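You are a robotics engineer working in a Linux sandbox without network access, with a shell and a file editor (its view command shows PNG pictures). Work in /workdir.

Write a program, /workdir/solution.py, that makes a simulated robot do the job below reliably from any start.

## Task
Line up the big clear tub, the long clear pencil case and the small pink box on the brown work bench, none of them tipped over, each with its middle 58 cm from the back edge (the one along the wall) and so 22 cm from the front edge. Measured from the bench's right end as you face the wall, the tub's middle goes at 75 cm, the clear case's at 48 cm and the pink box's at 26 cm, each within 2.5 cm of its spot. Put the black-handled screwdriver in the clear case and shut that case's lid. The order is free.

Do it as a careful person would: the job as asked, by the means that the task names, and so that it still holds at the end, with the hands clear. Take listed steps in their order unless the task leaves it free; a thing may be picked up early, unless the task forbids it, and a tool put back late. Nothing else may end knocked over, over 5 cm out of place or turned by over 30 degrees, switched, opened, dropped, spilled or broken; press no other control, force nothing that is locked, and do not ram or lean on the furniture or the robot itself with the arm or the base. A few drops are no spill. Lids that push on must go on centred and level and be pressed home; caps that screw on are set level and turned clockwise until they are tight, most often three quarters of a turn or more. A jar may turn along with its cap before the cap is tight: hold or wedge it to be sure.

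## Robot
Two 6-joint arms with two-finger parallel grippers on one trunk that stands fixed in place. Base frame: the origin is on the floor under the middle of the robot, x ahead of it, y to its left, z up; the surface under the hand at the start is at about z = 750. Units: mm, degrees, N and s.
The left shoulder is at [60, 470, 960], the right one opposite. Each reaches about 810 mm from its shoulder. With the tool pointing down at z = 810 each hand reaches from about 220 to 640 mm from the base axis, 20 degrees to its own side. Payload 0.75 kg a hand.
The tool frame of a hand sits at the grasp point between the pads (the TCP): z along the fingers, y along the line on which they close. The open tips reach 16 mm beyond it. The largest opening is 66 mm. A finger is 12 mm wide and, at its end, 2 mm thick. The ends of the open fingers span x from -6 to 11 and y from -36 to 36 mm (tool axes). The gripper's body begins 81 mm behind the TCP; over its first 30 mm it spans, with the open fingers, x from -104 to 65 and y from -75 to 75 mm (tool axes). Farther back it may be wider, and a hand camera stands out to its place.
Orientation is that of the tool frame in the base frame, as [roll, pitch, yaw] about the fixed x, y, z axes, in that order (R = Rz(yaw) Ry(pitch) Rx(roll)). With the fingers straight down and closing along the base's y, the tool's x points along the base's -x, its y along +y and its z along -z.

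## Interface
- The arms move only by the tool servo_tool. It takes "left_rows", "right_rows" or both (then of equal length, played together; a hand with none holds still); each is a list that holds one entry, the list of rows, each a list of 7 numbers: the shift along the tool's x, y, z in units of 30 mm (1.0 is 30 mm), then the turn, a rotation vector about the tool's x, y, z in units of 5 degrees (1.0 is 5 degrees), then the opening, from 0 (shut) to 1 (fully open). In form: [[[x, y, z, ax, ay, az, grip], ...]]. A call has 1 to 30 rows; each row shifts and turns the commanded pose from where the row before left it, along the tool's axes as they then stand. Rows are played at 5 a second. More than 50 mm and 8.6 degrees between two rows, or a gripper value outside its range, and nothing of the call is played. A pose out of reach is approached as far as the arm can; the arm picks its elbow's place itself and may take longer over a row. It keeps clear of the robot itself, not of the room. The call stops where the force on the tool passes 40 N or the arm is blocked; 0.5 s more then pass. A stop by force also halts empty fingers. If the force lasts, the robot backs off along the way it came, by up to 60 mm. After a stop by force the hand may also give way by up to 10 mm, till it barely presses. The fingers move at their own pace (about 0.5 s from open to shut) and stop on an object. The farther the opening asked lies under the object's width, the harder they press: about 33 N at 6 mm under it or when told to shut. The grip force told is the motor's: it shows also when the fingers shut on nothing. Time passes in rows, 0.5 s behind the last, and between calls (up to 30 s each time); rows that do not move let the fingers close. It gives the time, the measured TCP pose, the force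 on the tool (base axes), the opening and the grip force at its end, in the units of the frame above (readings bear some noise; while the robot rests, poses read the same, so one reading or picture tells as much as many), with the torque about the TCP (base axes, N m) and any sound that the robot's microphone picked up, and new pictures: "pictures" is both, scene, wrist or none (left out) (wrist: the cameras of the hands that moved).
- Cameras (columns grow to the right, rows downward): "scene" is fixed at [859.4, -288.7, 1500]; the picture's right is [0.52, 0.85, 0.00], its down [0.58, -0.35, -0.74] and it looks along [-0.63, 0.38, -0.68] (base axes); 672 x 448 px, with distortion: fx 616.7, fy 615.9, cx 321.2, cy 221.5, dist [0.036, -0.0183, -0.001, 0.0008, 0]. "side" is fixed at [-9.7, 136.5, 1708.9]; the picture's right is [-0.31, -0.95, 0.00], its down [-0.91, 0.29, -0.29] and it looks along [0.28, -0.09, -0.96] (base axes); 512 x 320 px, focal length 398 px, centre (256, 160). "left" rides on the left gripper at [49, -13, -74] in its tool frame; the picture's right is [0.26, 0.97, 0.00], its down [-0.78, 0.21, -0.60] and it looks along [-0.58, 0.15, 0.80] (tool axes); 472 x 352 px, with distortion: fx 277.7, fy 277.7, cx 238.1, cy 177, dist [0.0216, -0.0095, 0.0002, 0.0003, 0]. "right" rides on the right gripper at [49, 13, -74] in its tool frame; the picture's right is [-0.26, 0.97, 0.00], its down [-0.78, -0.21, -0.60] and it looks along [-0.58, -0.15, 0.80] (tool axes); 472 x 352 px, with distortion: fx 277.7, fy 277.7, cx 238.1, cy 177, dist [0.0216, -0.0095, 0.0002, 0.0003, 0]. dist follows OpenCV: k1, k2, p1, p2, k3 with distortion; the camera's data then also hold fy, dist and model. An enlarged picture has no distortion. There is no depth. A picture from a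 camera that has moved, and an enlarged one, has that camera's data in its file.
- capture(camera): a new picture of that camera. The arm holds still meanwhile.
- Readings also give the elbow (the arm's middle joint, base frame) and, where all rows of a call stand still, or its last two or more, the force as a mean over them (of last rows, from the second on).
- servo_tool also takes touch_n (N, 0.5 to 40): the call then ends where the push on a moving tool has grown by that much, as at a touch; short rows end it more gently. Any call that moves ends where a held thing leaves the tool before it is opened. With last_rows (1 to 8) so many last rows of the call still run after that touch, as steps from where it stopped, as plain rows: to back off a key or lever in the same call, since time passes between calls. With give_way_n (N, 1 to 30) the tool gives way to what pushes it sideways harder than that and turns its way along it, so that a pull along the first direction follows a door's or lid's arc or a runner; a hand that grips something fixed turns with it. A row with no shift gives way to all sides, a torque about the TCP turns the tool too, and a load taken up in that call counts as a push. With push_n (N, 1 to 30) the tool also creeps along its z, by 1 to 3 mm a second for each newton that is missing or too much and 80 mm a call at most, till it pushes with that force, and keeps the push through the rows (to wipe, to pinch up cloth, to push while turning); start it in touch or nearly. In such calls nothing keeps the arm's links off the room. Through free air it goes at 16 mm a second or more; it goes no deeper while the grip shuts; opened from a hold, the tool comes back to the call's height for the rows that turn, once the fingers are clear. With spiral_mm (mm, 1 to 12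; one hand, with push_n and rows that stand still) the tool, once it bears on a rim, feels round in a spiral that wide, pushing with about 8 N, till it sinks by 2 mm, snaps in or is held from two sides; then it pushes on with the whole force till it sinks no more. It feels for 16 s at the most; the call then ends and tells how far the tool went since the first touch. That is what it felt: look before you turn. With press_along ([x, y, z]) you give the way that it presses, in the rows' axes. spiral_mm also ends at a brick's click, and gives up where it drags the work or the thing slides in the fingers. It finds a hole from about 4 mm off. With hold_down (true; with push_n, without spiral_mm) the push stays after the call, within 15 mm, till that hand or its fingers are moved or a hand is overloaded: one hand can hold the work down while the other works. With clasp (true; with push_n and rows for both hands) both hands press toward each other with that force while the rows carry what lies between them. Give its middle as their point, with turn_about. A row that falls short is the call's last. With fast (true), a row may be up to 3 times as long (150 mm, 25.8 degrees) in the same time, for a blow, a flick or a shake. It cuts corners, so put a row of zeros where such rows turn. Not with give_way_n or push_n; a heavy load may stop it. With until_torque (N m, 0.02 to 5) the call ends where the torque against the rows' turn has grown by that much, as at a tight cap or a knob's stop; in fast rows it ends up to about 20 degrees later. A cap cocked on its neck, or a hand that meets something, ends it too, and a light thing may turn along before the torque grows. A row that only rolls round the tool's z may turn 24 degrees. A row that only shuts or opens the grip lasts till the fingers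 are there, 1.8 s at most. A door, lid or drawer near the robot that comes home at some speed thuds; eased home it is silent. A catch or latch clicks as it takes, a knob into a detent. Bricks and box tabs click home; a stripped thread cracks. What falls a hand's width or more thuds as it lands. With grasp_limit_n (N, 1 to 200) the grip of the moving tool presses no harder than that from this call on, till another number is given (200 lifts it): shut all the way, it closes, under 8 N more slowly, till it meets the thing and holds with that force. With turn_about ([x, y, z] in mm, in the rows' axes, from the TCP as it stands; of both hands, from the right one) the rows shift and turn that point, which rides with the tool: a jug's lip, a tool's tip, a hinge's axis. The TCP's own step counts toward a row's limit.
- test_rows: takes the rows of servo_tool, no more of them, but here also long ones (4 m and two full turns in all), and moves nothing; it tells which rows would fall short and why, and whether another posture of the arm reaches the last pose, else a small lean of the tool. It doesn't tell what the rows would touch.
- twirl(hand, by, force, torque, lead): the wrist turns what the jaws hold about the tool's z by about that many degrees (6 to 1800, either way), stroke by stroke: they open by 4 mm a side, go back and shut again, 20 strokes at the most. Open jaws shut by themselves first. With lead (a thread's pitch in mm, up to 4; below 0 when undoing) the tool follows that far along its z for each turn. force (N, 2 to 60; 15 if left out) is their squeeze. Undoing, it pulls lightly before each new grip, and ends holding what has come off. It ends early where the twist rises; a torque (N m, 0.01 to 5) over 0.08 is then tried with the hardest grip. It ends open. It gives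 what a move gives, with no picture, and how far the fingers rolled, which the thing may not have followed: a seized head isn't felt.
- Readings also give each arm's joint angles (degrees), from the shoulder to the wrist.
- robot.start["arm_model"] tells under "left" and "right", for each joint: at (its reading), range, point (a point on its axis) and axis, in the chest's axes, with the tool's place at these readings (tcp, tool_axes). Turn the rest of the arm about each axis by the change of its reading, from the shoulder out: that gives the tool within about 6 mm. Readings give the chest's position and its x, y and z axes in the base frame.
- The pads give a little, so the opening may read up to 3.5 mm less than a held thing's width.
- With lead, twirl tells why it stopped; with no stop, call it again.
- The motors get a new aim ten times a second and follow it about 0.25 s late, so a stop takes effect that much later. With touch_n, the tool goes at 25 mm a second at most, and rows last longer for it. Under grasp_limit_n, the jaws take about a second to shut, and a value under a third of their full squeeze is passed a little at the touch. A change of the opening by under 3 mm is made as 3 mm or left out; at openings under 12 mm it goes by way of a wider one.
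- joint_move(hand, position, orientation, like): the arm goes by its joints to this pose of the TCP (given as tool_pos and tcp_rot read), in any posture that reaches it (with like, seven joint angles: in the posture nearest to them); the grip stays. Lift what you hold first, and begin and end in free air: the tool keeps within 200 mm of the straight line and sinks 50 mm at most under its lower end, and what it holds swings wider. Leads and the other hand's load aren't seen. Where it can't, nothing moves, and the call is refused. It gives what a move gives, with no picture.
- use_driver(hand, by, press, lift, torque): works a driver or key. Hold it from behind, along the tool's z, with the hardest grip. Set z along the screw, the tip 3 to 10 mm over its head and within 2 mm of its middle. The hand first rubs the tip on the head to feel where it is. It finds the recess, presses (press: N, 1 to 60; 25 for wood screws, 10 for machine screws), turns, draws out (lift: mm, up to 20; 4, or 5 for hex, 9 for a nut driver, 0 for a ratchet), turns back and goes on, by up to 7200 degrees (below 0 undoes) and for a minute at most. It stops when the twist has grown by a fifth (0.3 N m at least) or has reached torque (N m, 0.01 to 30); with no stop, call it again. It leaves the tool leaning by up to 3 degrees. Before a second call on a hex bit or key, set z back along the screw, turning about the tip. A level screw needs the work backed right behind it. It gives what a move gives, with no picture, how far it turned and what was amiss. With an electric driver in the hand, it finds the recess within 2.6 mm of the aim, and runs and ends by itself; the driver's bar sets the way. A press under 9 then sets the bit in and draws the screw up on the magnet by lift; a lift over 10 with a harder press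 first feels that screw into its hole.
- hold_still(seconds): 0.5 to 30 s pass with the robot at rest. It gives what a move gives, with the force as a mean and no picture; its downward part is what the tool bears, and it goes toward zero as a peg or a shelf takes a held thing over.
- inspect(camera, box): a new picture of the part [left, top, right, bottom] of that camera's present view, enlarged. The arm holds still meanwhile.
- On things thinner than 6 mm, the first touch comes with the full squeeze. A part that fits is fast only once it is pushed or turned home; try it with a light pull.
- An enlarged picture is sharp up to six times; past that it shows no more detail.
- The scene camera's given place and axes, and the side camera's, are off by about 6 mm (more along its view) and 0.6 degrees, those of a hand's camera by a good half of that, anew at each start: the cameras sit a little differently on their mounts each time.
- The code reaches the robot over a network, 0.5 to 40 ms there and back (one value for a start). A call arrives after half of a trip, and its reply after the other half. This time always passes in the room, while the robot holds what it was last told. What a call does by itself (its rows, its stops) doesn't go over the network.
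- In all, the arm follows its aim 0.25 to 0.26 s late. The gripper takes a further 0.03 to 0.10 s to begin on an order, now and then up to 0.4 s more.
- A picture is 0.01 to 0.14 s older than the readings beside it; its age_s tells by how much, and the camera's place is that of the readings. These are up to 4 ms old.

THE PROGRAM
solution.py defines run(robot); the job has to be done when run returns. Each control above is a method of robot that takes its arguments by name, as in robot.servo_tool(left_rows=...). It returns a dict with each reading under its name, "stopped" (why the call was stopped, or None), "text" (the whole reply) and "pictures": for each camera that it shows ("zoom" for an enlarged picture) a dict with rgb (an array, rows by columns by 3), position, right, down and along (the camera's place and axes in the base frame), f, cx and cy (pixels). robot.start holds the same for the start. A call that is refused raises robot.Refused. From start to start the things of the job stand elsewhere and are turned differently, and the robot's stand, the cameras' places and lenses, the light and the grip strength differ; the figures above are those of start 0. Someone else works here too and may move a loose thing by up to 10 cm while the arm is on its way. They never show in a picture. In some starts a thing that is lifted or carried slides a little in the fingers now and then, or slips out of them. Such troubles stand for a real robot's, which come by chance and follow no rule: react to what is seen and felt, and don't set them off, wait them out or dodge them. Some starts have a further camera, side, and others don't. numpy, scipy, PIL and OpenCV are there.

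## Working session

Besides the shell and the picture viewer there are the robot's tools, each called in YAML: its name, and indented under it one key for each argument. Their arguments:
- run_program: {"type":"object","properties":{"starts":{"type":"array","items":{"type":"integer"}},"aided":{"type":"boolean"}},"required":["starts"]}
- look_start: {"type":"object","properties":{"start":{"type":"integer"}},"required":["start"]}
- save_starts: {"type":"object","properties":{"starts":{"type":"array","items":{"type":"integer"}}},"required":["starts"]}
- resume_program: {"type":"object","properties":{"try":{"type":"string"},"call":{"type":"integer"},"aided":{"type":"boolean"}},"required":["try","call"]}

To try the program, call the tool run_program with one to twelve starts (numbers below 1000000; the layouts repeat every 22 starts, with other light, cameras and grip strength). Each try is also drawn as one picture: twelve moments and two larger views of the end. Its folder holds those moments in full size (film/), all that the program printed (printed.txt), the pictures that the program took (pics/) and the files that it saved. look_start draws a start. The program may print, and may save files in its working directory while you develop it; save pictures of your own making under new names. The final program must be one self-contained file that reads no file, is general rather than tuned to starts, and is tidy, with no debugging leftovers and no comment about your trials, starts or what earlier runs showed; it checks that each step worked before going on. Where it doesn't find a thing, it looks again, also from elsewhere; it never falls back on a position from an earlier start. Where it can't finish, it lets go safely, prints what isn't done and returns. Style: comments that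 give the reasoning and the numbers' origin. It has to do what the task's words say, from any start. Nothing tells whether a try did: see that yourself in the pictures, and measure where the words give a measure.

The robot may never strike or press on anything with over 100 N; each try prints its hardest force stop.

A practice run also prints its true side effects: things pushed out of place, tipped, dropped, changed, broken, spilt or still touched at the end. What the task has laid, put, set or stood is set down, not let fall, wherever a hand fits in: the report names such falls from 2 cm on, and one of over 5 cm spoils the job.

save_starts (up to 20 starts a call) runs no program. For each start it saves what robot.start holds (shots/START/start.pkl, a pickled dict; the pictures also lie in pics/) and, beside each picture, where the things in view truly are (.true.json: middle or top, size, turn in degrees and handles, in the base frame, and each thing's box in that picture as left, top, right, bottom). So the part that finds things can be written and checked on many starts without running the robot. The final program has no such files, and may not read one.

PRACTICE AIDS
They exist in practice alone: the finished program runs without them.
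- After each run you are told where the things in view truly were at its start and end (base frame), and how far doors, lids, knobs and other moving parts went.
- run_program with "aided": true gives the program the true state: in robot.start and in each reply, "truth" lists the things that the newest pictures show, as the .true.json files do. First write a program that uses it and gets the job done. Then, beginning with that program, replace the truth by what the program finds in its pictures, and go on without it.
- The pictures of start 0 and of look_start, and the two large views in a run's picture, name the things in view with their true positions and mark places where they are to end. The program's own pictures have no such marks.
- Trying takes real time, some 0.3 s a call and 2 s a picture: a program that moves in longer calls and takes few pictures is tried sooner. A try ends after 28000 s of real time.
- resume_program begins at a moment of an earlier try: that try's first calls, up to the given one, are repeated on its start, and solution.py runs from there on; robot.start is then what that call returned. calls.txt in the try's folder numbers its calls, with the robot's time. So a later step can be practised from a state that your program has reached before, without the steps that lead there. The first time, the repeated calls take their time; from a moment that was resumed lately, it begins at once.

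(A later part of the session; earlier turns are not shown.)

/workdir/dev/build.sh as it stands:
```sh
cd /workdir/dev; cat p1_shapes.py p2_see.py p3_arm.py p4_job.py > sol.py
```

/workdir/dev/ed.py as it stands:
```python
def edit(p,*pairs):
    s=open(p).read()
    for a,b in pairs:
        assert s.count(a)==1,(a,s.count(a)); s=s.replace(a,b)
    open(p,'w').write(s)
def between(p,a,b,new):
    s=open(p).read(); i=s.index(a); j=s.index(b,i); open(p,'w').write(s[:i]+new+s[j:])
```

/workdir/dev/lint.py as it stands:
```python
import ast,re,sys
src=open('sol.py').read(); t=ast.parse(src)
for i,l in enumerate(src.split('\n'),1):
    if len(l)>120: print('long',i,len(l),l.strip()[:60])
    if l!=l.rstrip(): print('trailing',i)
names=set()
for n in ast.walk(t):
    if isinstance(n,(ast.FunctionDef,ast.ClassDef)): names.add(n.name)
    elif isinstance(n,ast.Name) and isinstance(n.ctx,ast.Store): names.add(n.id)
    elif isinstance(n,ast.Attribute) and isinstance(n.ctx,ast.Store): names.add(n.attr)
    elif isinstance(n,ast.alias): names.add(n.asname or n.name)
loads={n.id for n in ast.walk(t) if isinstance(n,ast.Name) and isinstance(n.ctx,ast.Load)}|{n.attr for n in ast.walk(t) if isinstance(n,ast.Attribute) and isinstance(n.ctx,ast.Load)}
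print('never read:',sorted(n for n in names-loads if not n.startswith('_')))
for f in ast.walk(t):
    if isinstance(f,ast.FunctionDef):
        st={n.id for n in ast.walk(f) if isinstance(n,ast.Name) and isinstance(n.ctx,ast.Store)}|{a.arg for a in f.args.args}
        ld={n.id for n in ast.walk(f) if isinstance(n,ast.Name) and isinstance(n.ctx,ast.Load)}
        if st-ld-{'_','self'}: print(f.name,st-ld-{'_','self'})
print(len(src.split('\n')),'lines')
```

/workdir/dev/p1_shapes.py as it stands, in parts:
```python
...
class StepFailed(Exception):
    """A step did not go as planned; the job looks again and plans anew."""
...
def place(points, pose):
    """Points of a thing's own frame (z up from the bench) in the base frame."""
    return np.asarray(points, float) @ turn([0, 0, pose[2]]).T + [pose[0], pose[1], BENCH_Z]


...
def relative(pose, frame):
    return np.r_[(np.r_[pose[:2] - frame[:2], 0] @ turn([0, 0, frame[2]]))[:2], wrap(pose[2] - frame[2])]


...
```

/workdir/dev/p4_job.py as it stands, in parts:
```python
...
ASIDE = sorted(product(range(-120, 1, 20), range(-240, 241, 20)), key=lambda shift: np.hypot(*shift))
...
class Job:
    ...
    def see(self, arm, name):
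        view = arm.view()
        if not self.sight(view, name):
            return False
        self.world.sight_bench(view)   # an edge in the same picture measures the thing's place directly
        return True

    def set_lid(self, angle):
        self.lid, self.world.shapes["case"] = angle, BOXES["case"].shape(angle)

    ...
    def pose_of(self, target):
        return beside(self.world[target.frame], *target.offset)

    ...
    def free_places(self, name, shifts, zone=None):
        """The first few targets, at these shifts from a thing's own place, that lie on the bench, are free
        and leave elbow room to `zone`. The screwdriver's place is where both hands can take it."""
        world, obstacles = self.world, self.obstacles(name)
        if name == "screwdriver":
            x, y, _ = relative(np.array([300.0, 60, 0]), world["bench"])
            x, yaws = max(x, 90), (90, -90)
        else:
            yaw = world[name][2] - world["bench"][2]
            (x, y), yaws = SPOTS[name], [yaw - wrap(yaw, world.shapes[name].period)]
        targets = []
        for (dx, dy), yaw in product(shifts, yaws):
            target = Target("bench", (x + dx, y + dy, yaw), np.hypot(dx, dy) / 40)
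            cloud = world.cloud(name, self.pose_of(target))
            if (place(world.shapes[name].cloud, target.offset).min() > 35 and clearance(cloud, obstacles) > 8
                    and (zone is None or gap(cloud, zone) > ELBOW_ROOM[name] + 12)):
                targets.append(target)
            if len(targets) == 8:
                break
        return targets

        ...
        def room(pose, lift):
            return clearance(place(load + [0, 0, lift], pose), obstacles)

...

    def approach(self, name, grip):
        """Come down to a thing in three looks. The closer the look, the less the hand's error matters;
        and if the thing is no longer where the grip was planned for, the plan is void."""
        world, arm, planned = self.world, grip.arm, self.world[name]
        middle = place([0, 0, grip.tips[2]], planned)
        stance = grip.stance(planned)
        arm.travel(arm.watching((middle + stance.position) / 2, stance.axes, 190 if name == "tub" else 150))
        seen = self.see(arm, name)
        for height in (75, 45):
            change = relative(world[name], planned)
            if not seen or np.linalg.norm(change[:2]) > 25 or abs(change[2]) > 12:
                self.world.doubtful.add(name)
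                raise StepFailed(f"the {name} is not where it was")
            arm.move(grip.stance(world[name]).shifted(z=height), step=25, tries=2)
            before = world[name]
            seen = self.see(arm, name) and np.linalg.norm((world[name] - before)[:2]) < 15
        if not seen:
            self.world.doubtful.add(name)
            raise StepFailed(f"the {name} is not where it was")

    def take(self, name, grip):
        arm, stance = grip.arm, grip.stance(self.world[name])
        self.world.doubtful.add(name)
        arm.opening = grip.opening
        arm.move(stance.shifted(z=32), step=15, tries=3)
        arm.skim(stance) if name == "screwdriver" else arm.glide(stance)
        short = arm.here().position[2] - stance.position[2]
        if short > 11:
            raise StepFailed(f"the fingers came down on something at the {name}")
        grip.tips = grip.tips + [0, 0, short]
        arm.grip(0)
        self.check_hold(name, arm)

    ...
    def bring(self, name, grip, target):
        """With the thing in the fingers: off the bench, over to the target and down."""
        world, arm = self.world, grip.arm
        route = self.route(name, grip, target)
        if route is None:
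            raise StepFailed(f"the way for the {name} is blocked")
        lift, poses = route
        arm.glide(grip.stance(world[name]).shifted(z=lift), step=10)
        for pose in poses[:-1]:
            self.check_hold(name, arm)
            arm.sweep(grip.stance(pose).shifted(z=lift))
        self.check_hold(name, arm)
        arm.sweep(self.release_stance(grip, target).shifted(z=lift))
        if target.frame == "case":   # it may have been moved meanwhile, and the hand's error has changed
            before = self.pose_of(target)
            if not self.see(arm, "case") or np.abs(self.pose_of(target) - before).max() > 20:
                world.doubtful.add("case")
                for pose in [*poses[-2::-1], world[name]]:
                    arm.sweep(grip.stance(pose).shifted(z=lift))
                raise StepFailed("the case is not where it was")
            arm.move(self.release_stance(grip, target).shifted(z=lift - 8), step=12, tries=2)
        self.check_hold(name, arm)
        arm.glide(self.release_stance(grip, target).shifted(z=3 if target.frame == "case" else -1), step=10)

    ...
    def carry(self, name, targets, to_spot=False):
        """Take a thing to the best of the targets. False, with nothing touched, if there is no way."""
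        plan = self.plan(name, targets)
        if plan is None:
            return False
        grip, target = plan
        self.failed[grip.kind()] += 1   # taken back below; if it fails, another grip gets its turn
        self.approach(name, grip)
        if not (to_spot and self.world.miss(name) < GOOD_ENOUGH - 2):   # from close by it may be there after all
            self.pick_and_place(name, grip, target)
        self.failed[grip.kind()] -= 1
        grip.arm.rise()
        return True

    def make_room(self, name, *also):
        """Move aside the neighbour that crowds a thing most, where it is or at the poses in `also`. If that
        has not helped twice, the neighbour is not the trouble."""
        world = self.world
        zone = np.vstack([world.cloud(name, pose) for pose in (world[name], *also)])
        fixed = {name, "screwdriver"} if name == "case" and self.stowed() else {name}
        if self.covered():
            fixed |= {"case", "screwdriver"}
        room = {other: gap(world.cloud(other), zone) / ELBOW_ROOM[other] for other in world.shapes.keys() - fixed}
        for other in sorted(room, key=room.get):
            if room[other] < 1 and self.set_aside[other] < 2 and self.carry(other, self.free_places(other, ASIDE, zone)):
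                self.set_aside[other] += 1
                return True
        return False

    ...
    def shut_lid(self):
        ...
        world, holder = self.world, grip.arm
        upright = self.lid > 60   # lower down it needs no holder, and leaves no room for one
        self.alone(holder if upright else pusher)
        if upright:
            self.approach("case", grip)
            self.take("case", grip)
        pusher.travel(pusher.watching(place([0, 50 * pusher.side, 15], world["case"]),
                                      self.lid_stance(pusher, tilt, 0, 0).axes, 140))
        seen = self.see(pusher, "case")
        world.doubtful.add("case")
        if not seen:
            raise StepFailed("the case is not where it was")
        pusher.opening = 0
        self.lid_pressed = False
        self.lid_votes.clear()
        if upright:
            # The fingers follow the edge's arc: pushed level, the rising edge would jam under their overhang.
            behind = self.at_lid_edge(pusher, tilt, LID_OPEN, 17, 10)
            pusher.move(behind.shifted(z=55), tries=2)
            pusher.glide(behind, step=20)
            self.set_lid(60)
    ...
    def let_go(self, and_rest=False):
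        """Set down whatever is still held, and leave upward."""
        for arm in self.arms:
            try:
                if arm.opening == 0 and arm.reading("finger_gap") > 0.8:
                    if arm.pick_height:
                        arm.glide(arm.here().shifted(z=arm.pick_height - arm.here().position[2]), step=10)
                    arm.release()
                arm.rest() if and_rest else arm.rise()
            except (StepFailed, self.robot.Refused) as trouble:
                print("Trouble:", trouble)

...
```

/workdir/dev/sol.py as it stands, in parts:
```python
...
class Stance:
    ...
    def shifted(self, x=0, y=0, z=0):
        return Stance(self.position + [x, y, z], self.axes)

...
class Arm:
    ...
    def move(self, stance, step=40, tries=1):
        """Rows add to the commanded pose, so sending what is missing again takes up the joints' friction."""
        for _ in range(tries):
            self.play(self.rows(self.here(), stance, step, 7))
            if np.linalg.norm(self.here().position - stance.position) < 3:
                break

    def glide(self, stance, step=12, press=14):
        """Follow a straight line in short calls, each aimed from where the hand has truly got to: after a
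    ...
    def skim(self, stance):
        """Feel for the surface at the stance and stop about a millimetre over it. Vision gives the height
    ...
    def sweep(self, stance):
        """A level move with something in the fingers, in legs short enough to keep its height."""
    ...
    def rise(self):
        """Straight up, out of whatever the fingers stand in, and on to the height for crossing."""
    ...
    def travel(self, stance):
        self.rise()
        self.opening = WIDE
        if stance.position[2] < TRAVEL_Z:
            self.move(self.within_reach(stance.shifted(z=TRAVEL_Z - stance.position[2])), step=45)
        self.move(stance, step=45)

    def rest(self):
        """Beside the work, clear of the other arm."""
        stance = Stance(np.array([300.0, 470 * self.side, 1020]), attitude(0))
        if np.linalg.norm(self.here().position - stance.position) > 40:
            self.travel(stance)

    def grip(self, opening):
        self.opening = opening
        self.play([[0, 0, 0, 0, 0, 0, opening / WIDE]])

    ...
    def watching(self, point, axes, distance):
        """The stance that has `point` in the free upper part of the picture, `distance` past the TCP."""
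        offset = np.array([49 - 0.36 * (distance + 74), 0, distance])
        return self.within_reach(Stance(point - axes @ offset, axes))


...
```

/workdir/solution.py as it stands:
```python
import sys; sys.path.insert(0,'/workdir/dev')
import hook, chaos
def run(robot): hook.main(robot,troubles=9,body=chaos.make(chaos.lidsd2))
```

```bash
cd /workdir/dev; python - <<'E'
from ed import *
between('p4_job.py','''    def approach(self, name, grip):''','''    def take(self, name, grip):''','''    def expect(self, arm, name, leeway):
        """Look again. If the thing is not within `leeway` of where it was, the plan is void."""
        before = self.world[name]
        seen = self.see(arm, name)
        change = relative(self.world[name], before)
        if not seen or np.linalg.norm(change[:2]) > leeway or abs(change[2]) > 12:
            self.world.doubtful.add(name)
            raise StepFailed(f"the {name} is not where it was")

    def approach(self, name, grip):
        """Come down to a thing in three looks: the closer the look, the less the hand's error matters."""
        arm, stance = grip.arm, grip.stance(self.world[name])
        middle = place([0, 0, grip.tips[2]], self.world[name])
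        arm.travel(arm.watching((middle + stance.position) / 2, stance.axes, 190 if name == "tub" else 150))
        self.expect(arm, name, 25)
        for height in (75, 45):
            arm.move(grip.stance(self.world[name]).shifted(z=height), step=25, tries=2)
            self.expect(arm, name, 15)

''')
edit('p4_job.py',
('''        arm.skim(stance) if name == "screwdriver" else arm.glide(stance)
''','''        if name == "screwdriver":
            arm.skim(stance)
        else:
            arm.glide(stance)
'''),
('''        if short > 11:
''','''        if short > 11:   # a wall or the handle would hold the fingers 13 mm or more too high
'''),
('''            before = self.pose_of(target)
            if not self.see(arm, "case") or np.abs(self.pose_of(target) - before).max() > 20:
                world.doubtful.add("case")
                for pose in [*poses[-2::-1], world[name]]:
                    arm.sweep(grip.stance(pose).shifted(z=lift))
                raise StepFailed("the case is not where it was")
''','''            try:
                self.expect(arm, "case", 20)
            except StepFailed:   # back to where the screwdriver lay, which is known to be free
                for pose in [*poses[-2::-1], world[name]]:
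                    arm.sweep(grip.stance(pose).shifted(z=lift))
                raise
'''),
('''        seen = self.see(pusher, "case")
        world.doubtful.add("case")
        if not seen:
            raise StepFailed("the case is not where it was")
''','''        self.expect(pusher, "case", 25)
        world.doubtful.add("case")
'''),
('''        for other in sorted(room, key=room.get):
            if room[other] < 1 and self.set_aside[other] < 2 and self.carry(other, self.free_places(other, ASIDE, zone)):
''','''        for other in sorted((other for other in room if room[other] < 1), key=room.get):
            if self.set_aside[other] < 2 and self.carry(other, self.free_places(other, ASIDE, zone)):
'''),
('''                arm.rest() if and_rest else arm.rise()
''','''                arm.rise()
                if and_rest:
                    arm.rest()
'''),
)
E
sh build.sh; python lint.py; sed -n '/def shut_lid/,/def drag_case/p' p4_job.py; python sym.py 0 22
```

```text
never read: []
1460 lines
    def shut_lid(self):
        if not self.stowed():
            return False
        cost, grip, pusher, tilt = self.plan_lid()
        if cost == np.inf:
            return self.make_room("case")
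        world, holder = self.world, grip.arm
        upright = self.lid > 60   # lower down it needs no holder, and leaves no room for one
        self.alone(holder if upright else pusher)
        if upright:
            self.approach("case", grip)
            self.take("case", grip)
        pusher.travel(pusher.watching(place([0, 50 * pusher.side, 15], world["case"]),
                                      self.lid_stance(pusher, tilt, 0, 0).axes, 140))
        self.expect(pusher, "case", 25)
        world.doubtful.add("case")
        pusher.opening = 0
        self.lid_pressed = False
        self.lid_votes.clear()
        if upright:
            # The fingers follow the edge's arc: pushed level, the rising edge would jam under their overhang.
            behind = self.at_lid_edge(pusher, tilt, LID_OPEN, 17, 10)
            pusher.move(behind.shifted(z=55), tries=2)
            pusher.glide(behind, step=20)
            self.set_lid(60)
            for angle, overlap in ((100, 14), (85, 13), (70, 13), (55, 13)):
                pusher.glide(self.at_lid_edge(pusher, tilt, angle, overlap), step=14)
            holder.release()
            holder.glide(holder.here().shifted(*turn([0, 0, world["case"][2]]) @ [-2, 0, 26]), step=10)
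            holder.glide(holder.here().shifted(*turn([0, 0, world["case"][2]]) @ [-15, 30 * holder.side, 20]), step=20)
            holder.rest()
        else:
            behind = self.at_lid_edge(pusher, tilt, 65, 13, 4)
            pusher.move(behind.shifted(z=45), tries=2)
            pusher.glide(behind, step=14)
            pusher.glide(self.at_lid_edge(pusher, tilt, 50, 13), step=9)
        # From here on the push is mostly downward, which also holds the case on the bench.
        pusher.glide(self.lid_stance(pusher, tilt, -30, 28), step=9)
        pusher.glide(self.lid_stance(pusher, tilt, -37, 3), step=9, press=10)
        self.set_lid(0)
        self.lid_pressed = True
        pusher.lift_off()
        return True

    def drag_case(self):
bad 0 of 22
```

```bash
cd /workdir/dev; python - <<'E'
from ed import *
edit('p4_job.py',('''    def shut_lid(self):
''','''    def shut_lid(self):
        """One hand holds the case by an end wall; the other pushes the lid over from behind and presses it home."""
'''),
('''            self.set_lid(60)
''','''            self.set_lid(60)   # a guess that makes the next look read it, should the push be broken off
'''))
E
sh build.sh; python lint.py; cp sol.py ../solution.py; cp sol.py cand_032.py; python - <<'E'
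import numpy as np
r=np.random.default_rng(7); out={}
while len(out)<22:
    s=int(r.integers(2000,999000)); out.setdefault(s%22,s)
print(list(out.values())); print(list(out))
E
```

```text
never read: []
1461 lines
[944070, 625220, 684127, 896522, 578557, 775358, 833150, 226531, 286211, 872932, 911885, 7249, 796678, 304123, 445741, 553836, 994513, 622312, 161731, 808020, 442073, 248772]
[6, 2, 15, 0, 1, 12, 10, 19, 13, 16, 7, 11, 14, 17, 21, 8, 3, 20, 9, 4, 5, 18]
```

run_program:
  starts: [944070,625220,684127,896522,578557,775358,833150,226531,286211,872932,911885]

```text
start 944070: the program ran to its end; ended at 419 s after 330 calls; force stops 0; side effects: none; picture: runs/032_start944070/film.png
truly, at the start (base frame, mm): clear pencil case middle [330.0, -129.0, 760.0], turned -90.0 degrees; work bench top [630.0, 110.0, 750.0], turned -90.0 degrees; screwdriver middle [283.0, 244.0, 758.0], turned 177.0 degrees; clear pencil case top [331.0, -129.0, 752.0], turned -90.0 degrees; clear pencil case lid middle [383.0, -129.0, 799.0], turned to 115.0 degrees (shut 0.0, open 115.0); storage tub middle [570.0, 210.0, 802.0], turned -90.0 degrees; pink box middle [344.0, -409.0, 761.0], turned -90.0 degrees; pink box lid middle [403.0, -409.0, 805.0], turned to 115.0 degrees (shut 0.0, open 115.0); plush flower middle [642.0, -149.0, 768.0]; artificial plant middle [633.0, -16.0, 781.0], turned -129.0 degrees
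truly, at the end (base frame, mm): clear pencil case middle [448.0, -63.0, 760.0], turned -91.0 degrees; work bench top [630.0, 110.0, 750.0], turned -90.0 degrees; screwdriver middle [452.0, -52.0, 760.0], turned -95.0 degrees; clear pencil case top [449.0, -63.0, 752.0], turned -91.0 degrees; clear pencil case lid middle [446.0, -63.0, 776.0], turned to -0.0 degrees (shut 0.0, open 115.0); storage tub middle [444.0, 202.0, 802.0], turned -89.0 degrees; pink box middle [450.0, -285.0, 761.0], turned -90.0 degrees; pink box lid middle [508.0, -285.0, 805.0], turned to 115.0 degrees (shut 0.0, open 115.0)
truly, parts that move: clear pencil case lid turns from 0 (shut) to 115 (open) degrees: 115 at the start, -0 to 115 on the way, -0 at the end; pink box lid turns from 0 (shut) to 115 (open) degrees: 115 at the start, 115 to 115 on the way, 115 at the end; drive stick turns from 0 (shut) to 25 (open) degrees: -0 at the start, -0 to -0 on the way, -0 at the end; rear wheels turns from 0 (shut) to 360 (open) degrees: 0 at the start, 0 to 0 on the way, 0 at the end; front wheels turns from 0 (shut) to 360 (open) degrees: 0 at the start, 0 to 0 on the way, 0 at the end; light button slides from 0 (shut) to 3 (open) mm: -0 at the start, -0 to -0 on the way, -0 at the end
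Trouble: the screwdriver is not where it was
Trouble: the screwdriver is not where it was
Done.

start 625220: the program ran to its end; ended at 367 s after 276 calls; force stops 0; side effects: none; picture: runs/032_start625220/film.png
truly, at the start (base frame, mm): clear pencil case middle [283.0, -27.0, 760.0], turned -90.0 degrees; work bench top [580.0, 110.0, 750.0], turned -90.0 degrees; screwdriver middle [273.0, 124.0, 758.0], turned -154.0 degrees; clear pencil case top [283.0, -27.0, 752.0], turned -90.0 degrees; clear pencil case lid middle [335.0, -27.0, 799.0], turned to 115.0 degrees (shut 0.0, open 115.0); storage tub middle [516.0, 231.0, 802.0], turned -6.0 degrees; pink box middle [276.0, -272.0, 761.0], turned -90.0 degrees; pink box lid middle [334.0, -272.0, 805.0], turned to 115.0 degrees (shut 0.0, open 115.0); plush flower middle [592.0, -149.0, 768.0]; artificial plant middle [583.0, -16.0, 781.0], turned -129.0 degrees; striped plush pig middle [684.0, -151.0, 776.0]; drive stick middle [712.0, -204.0, 787.0], turned to -0.0 degrees (shut 0.0, open 25.0); radio car middle [740.0, -347.0, 777.0], turned 72.0 degrees; remote control middle [741.0, -171.0, 761.0], turned -136.0 degrees; front wheels middle [756.0, -297.0, 765.0], turned to 0.0 degrees (shut 0.0, open 360.0); rear wheels middle [723.0, -396.0, 765.0], turned to 0.0 degrees (shut 0.0, open 360.0)
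truly, at the end (base frame, mm): clear pencil case middle [400.0, -64.0, 760.0], turned -93.0 degrees; work bench top [580.0, 110.0, 750.0], turned -90.0 degrees; screwdriver middle [403.0, -64.0, 760.0], turned -93.0 degrees; clear pencil case top [400.0, -64.0, 752.0], turned -93.0 degrees; clear pencil case lid middle [398.0, -64.0, 776.0], turned to -0.0 degrees (shut 0.0, open 115.0); storage tub middle [396.0, 199.0, 802.0], turned 1.0 degrees; pink box middle [397.0, -296.0, 761.0], turned -92.0 degrees; pink box lid middle [456.0, -298.0, 805.0], turned to 115.0 degrees (shut 0.0, open 115.0)
truly, parts that move: clear pencil case lid turns from 0 (shut) to 115 (open) degrees: 115 at the start, -0 to 115 on the way, -0 at the end; pink box lid turns from 0 (shut) to 115 (open) degrees: 115 at the start, 114.9 to 115 on the way, 115 at the end; drive stick turns from 0 (shut) to 25 (open) degrees: -0 at the start, -0 to -0 on the way, -0 at the end; front wheels turns from 0 (shut) to 360 (open) degrees: 0 at the start, 0 to 0 on the way, 0 at the end; rear wheels turns from 0 (shut) to 360 (open) degrees: 0 at the start, 0 to 0 on the way, 0 at the end; light button slides from 0 (shut) to 3 (open) mm: -0 at the start, -0 to -0 on the way, -0 at the end
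Done.

start 684127: the program ran to its end; ended at 333 s after 267 calls; force stops 0; side effects: none; picture: runs/032_start684127/film.png
truly, at the start (base frame, mm): clear pencil case middle [296.0, -64.0, 760.0], turned -90.0 degrees; work bench top [580.0, 160.0, 750.0], turned -90.0 degrees; screwdriver middle [255.0, 214.0, 758.0], turned -38.0 degrees; clear pencil case top [297.0, -64.0, 752.0], turned -90.0 degrees; clear pencil case lid middle [349.0, -64.0, 799.0], turned to 115.0 degrees (shut 0.0, open 115.0); storage tub middle [532.0, 260.0, 802.0], turned 2.0 degrees; pink box middle [281.0, -342.0, 761.0], turned -90.0 degrees; pink box lid middle [340.0, -342.0, 805.0], turned to 115.0 degrees (shut 0.0, open 115.0); artificial plant middle [583.0, 34.0, 781.0], turned -129.0 degrees; plush flower middle [592.0, -99.0, 768.0]
truly, at the end (base frame, mm): clear pencil case middle [403.0, -16.0, 760.0], turned -91.0 degrees; work bench top [580.0, 160.0, 750.0], turned -90.0 degrees; screwdriver middle [405.0, -25.0, 760.0], turned -89.0 degrees; clear pencil case top [403.0, -16.0, 752.0], turned -91.0 degrees; clear pencil case lid middle [400.0, -16.0, 776.0], turned to -0.0 degrees (shut 0.0, open 115.0); storage tub middle [396.0, 248.0, 802.0], turned 1.0 degrees; pink box middle [404.0, -236.0, 761.0], turned -89.0 degrees; pink box lid middle [462.0, -235.0, 805.0], turned to 114.9 degrees (shut 0.0, open 115.0)
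truly, parts that move: clear pencil case lid turns from 0 (shut) to 115 (open) degrees: 115 at the start, -0 to 115 on the way, -0 at the end; pink box lid turns from 0 (shut) to 115 (open) degrees: 115 at the start, 114.9 to 115 on the way, 114.9 at the end; drive stick turns from 0 (shut) to 25 (open) degrees: -0 at the start, -0 to -0 on the way, -0 at the end; rear wheels turns from 0 (shut) to 360 (open) degrees: 0 at the start, 0 to 0 on the way, 0 at the end; front wheels turns from 0 (shut) to 360 (open) degrees: 0 at the start, 0 to 0 on the way, 0 at the end
Done.

start 896522: the program ran to its end; ended at 317 s after 262 calls; force stops 0; side effects: none; picture: runs/032_start896522/film.png
truly, at the start (base frame, mm): clear pencil case middle [332.0, 13.0, 760.0], turned -90.0 degrees; work bench top [580.0, 160.0, 750.0], turned -90.0 degrees; screwdriver middle [260.0, 172.0, 758.0], turned -14.0 degrees; clear pencil case top [332.0, 13.0, 752.0], turned -90.0 degrees; clear pencil case lid middle [384.0, 13.0, 799.0], turned to 115.0 degrees (shut 0.0, open 115.0); storage tub middle [506.0, 294.0, 802.0], turned -96.0 degrees; pink box middle [299.0, -317.0, 761.0], turned -90.0 degrees; pink box lid middle [358.0, -317.0, 805.0], turned to 115.0 degrees (shut 0.0, open 115.0); plush flower middle [592.0, -99.0, 768.0]; artificial plant middle [583.0, 34.0, 781.0], turned -129.0 degrees; striped plush pig middle [684.0, -101.0, 776.0]; drive stick middle [712.0, -154.0, 787.0], turned to -0.0 degrees (shut 0.0, open 25.0); remote control middle [740.0, -121.0, 761.0], turned -136.0 degrees; plush puppy middle [740.0, 31.0, 768.0]; radio car middle [739.0, -297.0, 777.0], turned 72.0 degrees; front wheels middle [756.0, -247.0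, 765.0], turned to 0.0 degrees (shut 0.0, open 360.0)
truly, at the end (base frame, mm): clear pencil case middle [402.0, -24.0, 760.0], turned -90.0 degrees; work bench top [580.0, 160.0, 750.0], turned -90.0 degrees; screwdriver middle [404.0, -25.0, 760.0], turned -90.0 degrees; clear pencil case top [402.0, -24.0, 752.0], turned -90.0 degrees; clear pencil case lid middle [400.0, -24.0, 776.0], turned to -0.0 degrees (shut 0.0, open 115.0); storage tub middle [397.0, 250.0, 802.0], turned -90.0 degrees; pink box middle [399.0, -242.0, 761.0], turned -89.0 degrees; pink box lid middle [457.0, -241.0, 805.0], turned to 114.9 degrees (shut 0.0, open 115.0)
truly, parts that move: clear pencil case lid turns from 0 (shut) to 115 (open) degrees: 115 at the start, -0 to 115 on the way, -0 at the end; pink box lid turns from 0 (shut) to 115 (open) degrees: 115 at the start, 114.9 to 115 on the way, 114.9 at the end; drive stick turns from 0 (shut) to 25 (open) degrees: -0 at the start, -0 to -0 on the way, -0 at the end; front wheels turns from 0 (shut) to 360 (open) degrees: 0 at the start, 0 to 0 on the way, 0 at the end; rear wheels turns from 0 (shut) to 360 (open) degrees: 0 at the start, 0 to 0 on the way, 0 at the end
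Done.

start 578557: the program ran to its end; ended at 362 s after 295 calls; force stops 0; side effects: none; picture: runs/032_start578557/film.png
truly, at the start (base frame, mm): clear pencil case middle [359.0, -101.0, 760.0], turned -90.0 degrees; work bench top [630.0, 160.0, 750.0], turned -90.0 degrees; screwdriver middle [270.0, 285.0, 758.0], turned 56.0 degrees; clear pencil case top [360.0, -101.0, 752.0], turned -90.0 degrees; clear pencil case lid middle [412.0, -101.0, 799.0], turned to 115.0 degrees (shut 0.0, open 115.0); storage tub middle [614.0, 267.0, 802.0], turned 96.0 degrees; pink box middle [368.0, -279.0, 761.0], turned -90.0 degrees; pink box lid middle [427.0, -279.0, 805.0], turned to 115.0 degrees (shut 0.0, open 115.0); plush flower middle [642.0, -99.0, 768.0]; artificial plant middle [633.0, 34.0, 781.0], turned -129.0 degrees; striped plush pig middle [734.0, -101.0, 776.0]; drive stick middle [762.0, -154.0, 787.0], turned to -0.0 degrees (shut 0.0, open 25.0)
truly, at the end (base frame, mm): clear pencil case middle [450.0, -11.0, 760.0], turned -90.0 degrees; work bench top [630.0, 160.0, 750.0], turned -90.0 degrees; screwdriver middle [452.0, -10.0, 760.0], turned 92.0 degrees; clear pencil case top [450.0, -11.0, 752.0], turned -90.0 degrees; clear pencil case lid middle [447.0, -11.0, 776.0], turned to -0.0 degrees (shut 0.0, open 115.0); storage tub middle [443.0, 254.0, 802.0], turned 93.0 degrees; pink box middle [452.0, -237.0, 761.0], turned -90.0 degrees; pink box lid middle [510.0, -237.0, 805.0], turned to 114.9 degrees (shut 0.0, open 115.0)
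truly, parts that move: clear pencil case lid turns from 0 (shut) to 115 (open) degrees: 115 at the start, -0 to 115 on the way, -0 at the end; pink box lid turns from 0 (shut) to 115 (open) degrees: 115 at the start, 114.9 to 115 on the way, 114.9 at the end; drive stick turns from 0 (shut) to 25 (open) degrees: -0 at the start, -0 to -0 on the way, -0 at the end; rear wheels turns from 0 (shut) to 360 (open) degrees: 0 at the start, 0 to 0 on the way, 0 at the end; front wheels turns from 0 (shut) to 360 (open) degrees: 0 at the start, 0 to 0 on the way, 0 at the end
Trouble: the screwdriver is not where it was
Done.

start 775358: the program ran to its end; ended at 343 s after 276 calls; force stops 0; side effects: none; picture: runs/032_start775358/film.png
truly, at the start (base frame, mm): clear pencil case middle [332.0, -107.0, 760.0], turned -90.0 degrees; work bench top [630.0, 160.0, 750.0], turned -90.0 degrees; screwdriver middle [370.0, 156.0, 758.0], turned -88.0 degrees; clear pencil case top [333.0, -107.0, 752.0], turned -90.0 degrees; clear pencil case lid middle [385.0, -107.0, 799.0], turned to 115.0 degrees (shut 0.0, open 115.0); storage tub middle [566.0, 326.0, 802.0], turned 174.0 degrees; pink box middle [356.0, -321.0, 761.0], turned -90.0 degrees; pink box lid middle [415.0, -321.0, 805.0], turned to 115.0 degrees (shut 0.0, open 115.0); plush flower middle [642.0, -99.0, 768.0]
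truly, at the end (base frame, mm): clear pencil case middle [457.0, -18.0, 760.0], turned -92.0 degrees; work bench top [630.0, 160.0, 750.0], turned -90.0 degrees; screwdriver middle [454.0, -13.0, 760.0], turned -93.0 degrees; clear pencil case top [457.0, -18.0, 752.0], turned -92.0 degrees; clear pencil case lid middle [455.0, -18.0, 776.0], turned to -0.0 degrees (shut 0.0, open 115.0); storage tub middle [446.0, 252.0, 802.0], turned 179.0 degrees; pink box middle [449.0, -235.0, 761.0], turned -91.0 degrees; pink box lid middle [507.0, -236.0, 805.0], turned to 114.8 degrees (shut 0.0, open 115.0)
truly, parts that move: clear pencil case lid turns from 0 (shut) to 115 (open) degrees: 115 at the start, -0 to 115 on the way, -0 at the end; pink box lid turns from 0 (shut) to 115 (open) degrees: 115 at the start, 114.8 to 115 on the way, 114.8 at the end; rear wheels turns from 0 (shut) to 360 (open) degrees: 0 at the start, 0 to 0 on the way, 0 at the end; drive stick turns from 0 (shut) to 25 (open) degrees: -0 at the start, -0 to -0 on the way, -0 at the end; front wheels turns from 0 (shut) to 360 (open) degrees: 0 at the start, 0 to 0 on the way, 0 at the end
Done.

start 833150: the program ran to its end; ended at 389 s after 317 calls; force stops 0; side effects: none; picture: runs/032_start833150/film.png
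truly, at the start (base frame, mm): clear pencil case middle [353.0, -7.0, 760.0], turned -90.0 degrees; work bench top [630.0, 210.0, 750.0], turned -90.0 degrees; screwdriver middle [260.0, 126.0, 758.0], turned 115.0 degrees; clear pencil case top [353.0, -7.0, 752.0], turned -90.0 degrees; clear pencil case lid middle [405.0, -7.0, 799.0], turned to 115.0 degrees (shut 0.0, open 115.0); storage tub middle [570.0, 310.0, 802.0], turned -90.0 degrees; pink box middle [354.0, -168.0, 761.0], turned -90.0 degrees; pink box lid middle [412.0, -168.0, 805.0], turned to 115.0 degrees (shut 0.0, open 115.0); artificial plant middle [633.0, 84.0, 781.0], turned -129.0 degrees
truly, at the end (base frame, mm): clear pencil case middle [453.0, 33.0, 760.0], turned -91.0 degrees; work bench top [630.0, 210.0, 750.0], turned -90.0 degrees; screwdriver middle [457.0, 31.0, 760.0], turned 89.0 degrees; clear pencil case top [454.0, 33.0, 752.0], turned -91.0 degrees; clear pencil case lid middle [451.0, 33.0, 776.0], turned to -0.0 degrees (shut 0.0, open 115.0); storage tub middle [445.0, 302.0, 802.0], turned -88.0 degrees; pink box middle [446.0, -191.0, 761.0], turned -89.0 degrees; pink box lid middle [504.0, -190.0, 805.0], turned to 115.0 degrees (shut 0.0, open 115.0)
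truly, parts that move: clear pencil case lid turns from 0 (shut) to 115 (open) degrees: 115 at the start, -0 to 115 on the way, -0 at the end; pink box lid turns from 0 (shut) to 115 (open) degrees: 115 at the start, 114.8 to 115 on the way, 115 at the end; rear wheels turns from 0 (shut) to 360 (open) degrees: 0 at the start, 0 to 0 on the way, 0 at the end; drive stick turns from 0 (shut) to 25 (open) degrees: -0 at the start, -0 to -0 on the way, -0 at the end; light button slides from 0 (shut) to 3 (open) mm: -0 at the start, -0 to -0 on the way, -0 at the end; front wheels turns from 0 (shut) to 360 (open) degrees: 0 at the start, 0 to 0 on the way, 0 at the end
Trouble: the screwdriver is not where it was
Done.

start 226531: the program ran to its end; ended at 354 s after 285 calls; force stops 0; side effects: none; picture: runs/032_start226531/film.png
truly, at the start (base frame, mm): clear pencil case middle [333.0, -49.0, 760.0], turned -90.0 degrees; work bench top [630.0, 110.0, 750.0], turned -90.0 degrees; screwdriver middle [247.0, 183.0, 758.0], turned 87.0 degrees; clear pencil case top [333.0, -49.0, 752.0], turned -90.0 degrees; clear pencil case lid middle [385.0, -49.0, 799.0], turned to 115.0 degrees (shut 0.0, open 115.0); storage tub middle [567.0, 265.0, 802.0], turned 2.0 degrees; pink box middle [344.0, -246.0, 761.0], turned -90.0 degrees; pink box lid middle [402.0, -246.0, 805.0], turned to 115.0 degrees (shut 0.0, open 115.0); plush flower middle [642.0, -149.0, 768.0]; artificial plant middle [633.0, -16.0, 781.0], turned -129.0 degrees; striped plush pig middle [734.0, -151.0, 776.0]; drive stick middle [762.0, -204.0, 787.0], turned to -0.0 degrees (shut 0.0, open 25.0)
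truly, at the end (base frame, mm): clear pencil case middle [441.0, -69.0, 760.0], turned -93.0 degrees; work bench top [630.0, 110.0, 750.0], turned -90.0 degrees; screwdriver middle [449.0, -48.0, 760.0], turned -96.0 degrees; clear pencil case top [441.0, -70.0, 752.0], turned -93.0 degrees; clear pencil case lid middle [439.0, -69.0, 776.0], turned to -0.0 degrees (shut 0.0, open 115.0); storage tub middle [441.0, 196.0, 802.0], turned 2.0 degrees; pink box middle [443.0, -295.0, 761.0], turned -91.0 degrees; pink box lid middle [501.0, -296.0, 805.0], turned to 115.0 degrees (shut 0.0, open 115.0)
truly, parts that move: clear pencil case lid turns from 0 (shut) to 115 (open) degrees: 115 at the start, -0 to 115 on the way, -0 at the end; pink box lid turns from 0 (shut) to 115 (open) degrees: 115 at the start, 115 to 115 on the way, 115 at the end; drive stick turns from 0 (shut) to 25 (open) degrees: -0 at the start, -0 to -0 on the way, -0 at the end; rear wheels turns from 0 (shut) to 360 (open) degrees: 0 at the start, 0 to 0 on the way, 0 at the end; front wheels turns from 0 (shut) to 360 (open) degrees: 0 at the start, 0 to 0 on the way, 0 at the end
Done.

start 286211: the program ran to its end; ended at 348 s after 282 calls; force stops 0; side effects: none; picture: runs/032_start286211/film.png
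truly, at the start (base frame, mm): clear pencil case middle [249.0, -97.0, 760.0], turned -90.0 degrees; work bench top [580.0, 160.0, 750.0], turned -90.0 degrees; screwdriver middle [297.0, 180.0, 758.0], turned -68.0 degrees; clear pencil case top [250.0, -97.0, 752.0], turned -90.0 degrees; clear pencil case lid middle [302.0, -97.0, 799.0], turned to 115.0 degrees (shut 0.0, open 115.0); storage tub middle [503.0, 259.0, 802.0], turned 176.0 degrees; pink box middle [277.0, -372.0, 761.0], turned -90.0 degrees; pink box lid middle [336.0, -372.0, 805.0], turned to 115.0 degrees (shut 0.0, open 115.0); artificial plant middle [583.0, 34.0, 781.0], turned -129.0 degrees; plush flower middle [592.0, -99.0, 768.0]; striped plush pig middle [684.0, -101.0, 776.0]; drive stick middle [712.0, -154.0, 787.0], turned to -0.0 degrees (shut 0.0, open 25.0); plush puppy middle [740.0, 31.0, 768.0]; remote control middle [740.0, -121.0, 761.0], turned -136.0 degrees; radio car middle [739.0, -297.0, 777.0], turned 72.0 degrees; light button middle [754.0, -82.0, 764.0], slid to -0.0 (shut 0.0, open 3.0)
truly, at the end (base frame, mm): clear pencil case middle [406.0, -15.0, 760.0], turned -92.0 degrees; work bench top [580.0, 160.0, 750.0], turned -90.0 degrees; screwdriver middle [408.0, -19.0, 760.0], turned -93.0 degrees; clear pencil case top [406.0, -15.0, 752.0], turned -92.0 degrees; clear pencil case lid middle [404.0, -15.0, 776.0], turned to -0.0 degrees (shut 0.0, open 115.0); storage tub middle [402.0, 258.0, 802.0], turned -179.0 degrees; pink box middle [403.0, -234.0, 761.0], turned -90.0 degrees; pink box lid middle [461.0, -234.0, 805.0], turned to 115.0 degrees (shut 0.0, open 115.0)
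truly, parts that move: clear pencil case lid turns from 0 (shut) to 115 (open) degrees: 115 at the start, -0 to 115 on the way, -0 at the end; pink box lid turns from 0 (shut) to 115 (open) degrees: 115 at the start, 114.9 to 115 on the way, 115 at the end; drive stick turns from 0 (shut) to 25 (open) degrees: -0 at the start, -0 to -0 on the way, -0 at the end; light button slides from 0 (shut) to 3 (open) mm: -0 at the start, -0 to -0 on the way, -0 at the end; front wheels turns from 0 (shut) to 360 (open) degrees: 0 at the start, 0 to 0 on the way, 0 at the end; rear wheels turns from 0 (shut) to 360 (open) degrees: 0 at the start, 0 to 0 on the way, 0 at the end
Trouble: the tub is not where it was
Done.

start 872932: the program ran to its end; ended at 344 s after 284 calls; force stops 0; side effects: none; picture: runs/032_start872932/film.png
truly, at the start (base frame, mm): clear pencil case middle [363.0, 27.0, 760.0], turned -90.0 degrees; work bench top [630.0, 160.0, 750.0], turned -90.0 degrees; screwdriver middle [331.0, 257.0, 758.0], turned -133.0 degrees; clear pencil case top [363.0, 27.0, 752.0], turned -90.0 degrees; clear pencil case lid middle [415.0, 27.0, 799.0], turned to 115.0 degrees (shut 0.0, open 115.0); storage tub middle [582.0, 300.0, 802.0], turned 94.0 degrees; pink box middle [330.0, -253.0, 761.0], turned -90.0 degrees; pink box lid middle [389.0, -253.0, 805.0], turned to 115.0 degrees (shut 0.0, open 115.0); plush flower middle [642.0, -99.0, 768.0]; artificial plant middle [633.0, 34.0, 781.0], turned -129.0 degrees; striped plush pig middle [734.0, -101.0, 776.0]; drive stick middle [762.0, -154.0, 787.0], turned to -0.0 degrees (shut 0.0, open 25.0)
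truly, at the end (base frame, mm): clear pencil case middle [440.0, -16.0, 760.0], turned -92.0 degrees; work bench top [630.0, 160.0, 750.0], turned -90.0 degrees; screwdriver middle [442.0, -18.0, 760.0], turned -92.0 degrees; clear pencil case top [440.0, -16.0, 752.0], turned -92.0 degrees; clear pencil case lid middle [437.0, -16.0, 776.0], turned to -0.0 degrees (shut 0.0, open 115.0); storage tub middle [444.0, 246.0, 802.0], turned 89.0 degrees; pink box middle [449.0, -236.0, 761.0], turned -90.0 degrees; pink box lid middle [507.0, -236.0, 805.0], turned to 115.0 degrees (shut 0.0, open 115.0)
truly, parts that move: clear pencil case lid turns from 0 (shut) to 115 (open) degrees: 115 at the start, -0 to 115 on the way, -0 at the end; pink box lid turns from 0 (shut) to 115 (open) degrees: 115 at the start, 115 to 115 on the way, 115 at the end; drive stick turns from 0 (shut) to 25 (open) degrees: -0 at the start, -0 to -0 on the way, -0 at the end; rear wheels turns from 0 (shut) to 360 (open) degrees: 0 at the start, 0 to 0 on the way, 0 at the end; front wheels turns from 0 (shut) to 360 (open) degrees: 0 at the start, 0 to 0 on the way, 0 at the end; light button slides from 0 (shut) to 3 (open) mm: -0 at the start, -0 to -0 on the way, -0 at the end
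Done.

start 911885: the program ran to its end; ended at 361 s after 284 calls; force stops 0; side effects: none; picture: runs/032_start911885/film.png
truly, at the start (base frame, mm): clear pencil case middle [327.0, -19.0, 760.0], turned -90.0 degrees; work bench top [630.0, 210.0, 750.0], turned -90.0 degrees; screwdriver middle [292.0, 285.0, 758.0], turned 68.0 degrees; clear pencil case top [328.0, -19.0, 752.0], turned -90.0 degrees; clear pencil case lid middle [380.0, -19.0, 799.0], turned to 115.0 degrees (shut 0.0, open 115.0); storage tub middle [557.0, 340.0, 802.0], turned -1.0 degrees; pink box middle [334.0, -313.0, 761.0], turned -90.0 degrees; pink box lid middle [393.0, -313.0, 805.0], turned to 115.0 degrees (shut 0.0, open 115.0); plush flower middle [642.0, -49.0, 768.0]; artificial plant middle [633.0, 84.0, 781.0], turned -129.0 degrees; striped plush pig middle [734.0, -51.0, 776.0]
truly, at the end (base frame, mm): clear pencil case middle [447.0, 35.0, 760.0], turned -94.0 degrees; work bench top [630.0, 210.0, 750.0], turned -90.0 degrees; screwdriver middle [451.0, 25.0, 760.0], turned 87.0 degrees; clear pencil case top [448.0, 35.0, 752.0], turned -94.0 degrees; clear pencil case lid middle [445.0, 35.0, 776.0], turned to -0.0 degrees (shut 0.0, open 115.0); storage tub middle [446.0, 303.0, 802.0], turned 1.0 degrees; pink box middle [448.0, -185.0, 761.0], turned -89.0 degrees; pink box lid middle [507.0, -185.0, 805.0], turned to 115.0 degrees (shut 0.0, open 115.0)
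truly, parts that move: clear pencil case lid turns from 0 (shut) to 115 (open) degrees: 115 at the start, -0 to 115 on the way, -0 at the end; pink box lid turns from 0 (shut) to 115 (open) degrees: 115 at the start, 115 to 115 on the way, 115 at the end; rear wheels turns from 0 (shut) to 360 (open) degrees: 0 at the start, 0 to 0 on the way, 0 at the end; drive stick turns from 0 (shut) to 25 (open) degrees: -0 at the start, -0 to -0 on the way, -0 at the end; front wheels turns from 0 (shut) to 360 (open) degrees: 0 at the start, 0 to 0 on the way, 0 at the end
Trouble: the screwdriver is not where it was
Done.
```

View /workdir/runs/032_start944070/film.png

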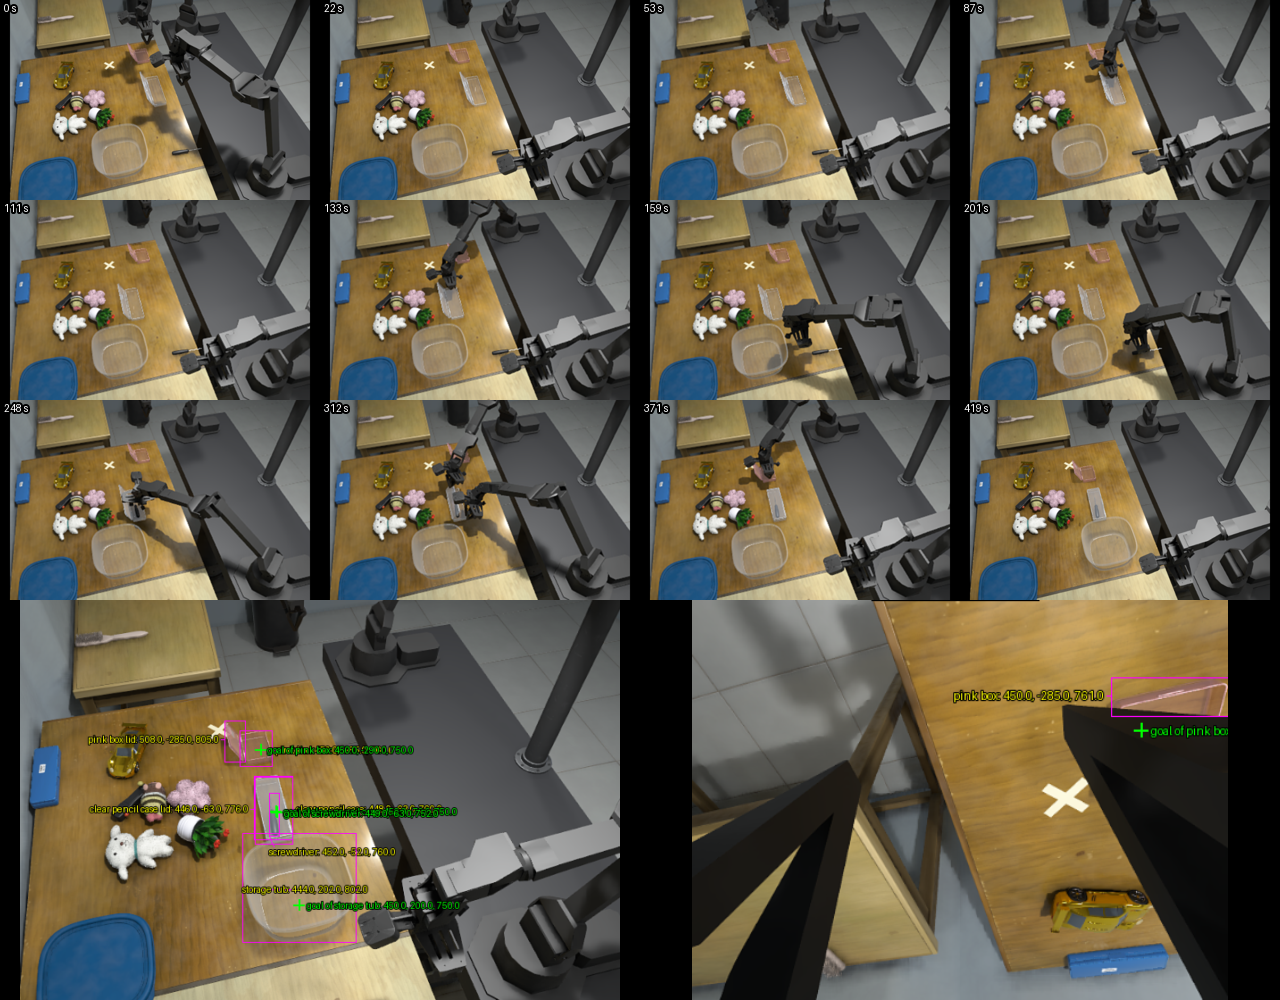

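```bash
cd /workdir/runs; ls 032_start944070 032_start944070/pics | grep -v json | tr '\n' ' '; echo; head -3 032_start944070/calls.txt | cut -c1-200; cat 032_start944070/printed.txt
```

```text
032_start944070: calls.txt film film.png pics printed.txt solution.py  032_start944070/pics: 000_left.png 000_right.png 000_scene.png 000_side.png 003_left.png 006_left.png 009_right.png 011_right.png 015_right.png 018_right.png 023_right.png 026_scene.png 027_side.png 031_left.png 034_left.png 038_right.png 041_right.png 043_right.png 047_left.png 049_left.png 056_right.png 060_right.png 062_right.png 094_right.png 097_scene.png 098_side.png 103_right.png 107_right.png 110_right.png 136_right.png 139_scene.png 140_side.png 146_left.png 151_left.png 153_left.png 159_left.png 165_left.png 170_left.png 174_left.png 177_left.png 211_left.png 227_right.png 230_right.png 232_scene.png 233_side.png 236_left.png 239_left.png 241_left.png 250_right.png 288_right.png 291_scene.png 292_side.png 297_right.png 300_right.png 303_right.png 329_right.png 331_scene.png 332_side.png 336_left.png 339_left.png 342_left.png 365_left.png 367_scene.png 368_side.png 
1 2.6 s servo_tool
2 4.5 s servo_tool
3 4.5 s capture
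Trouble: the screwdriver is not where it was
Trouble: the screwdriver is not where it was
Done.
```

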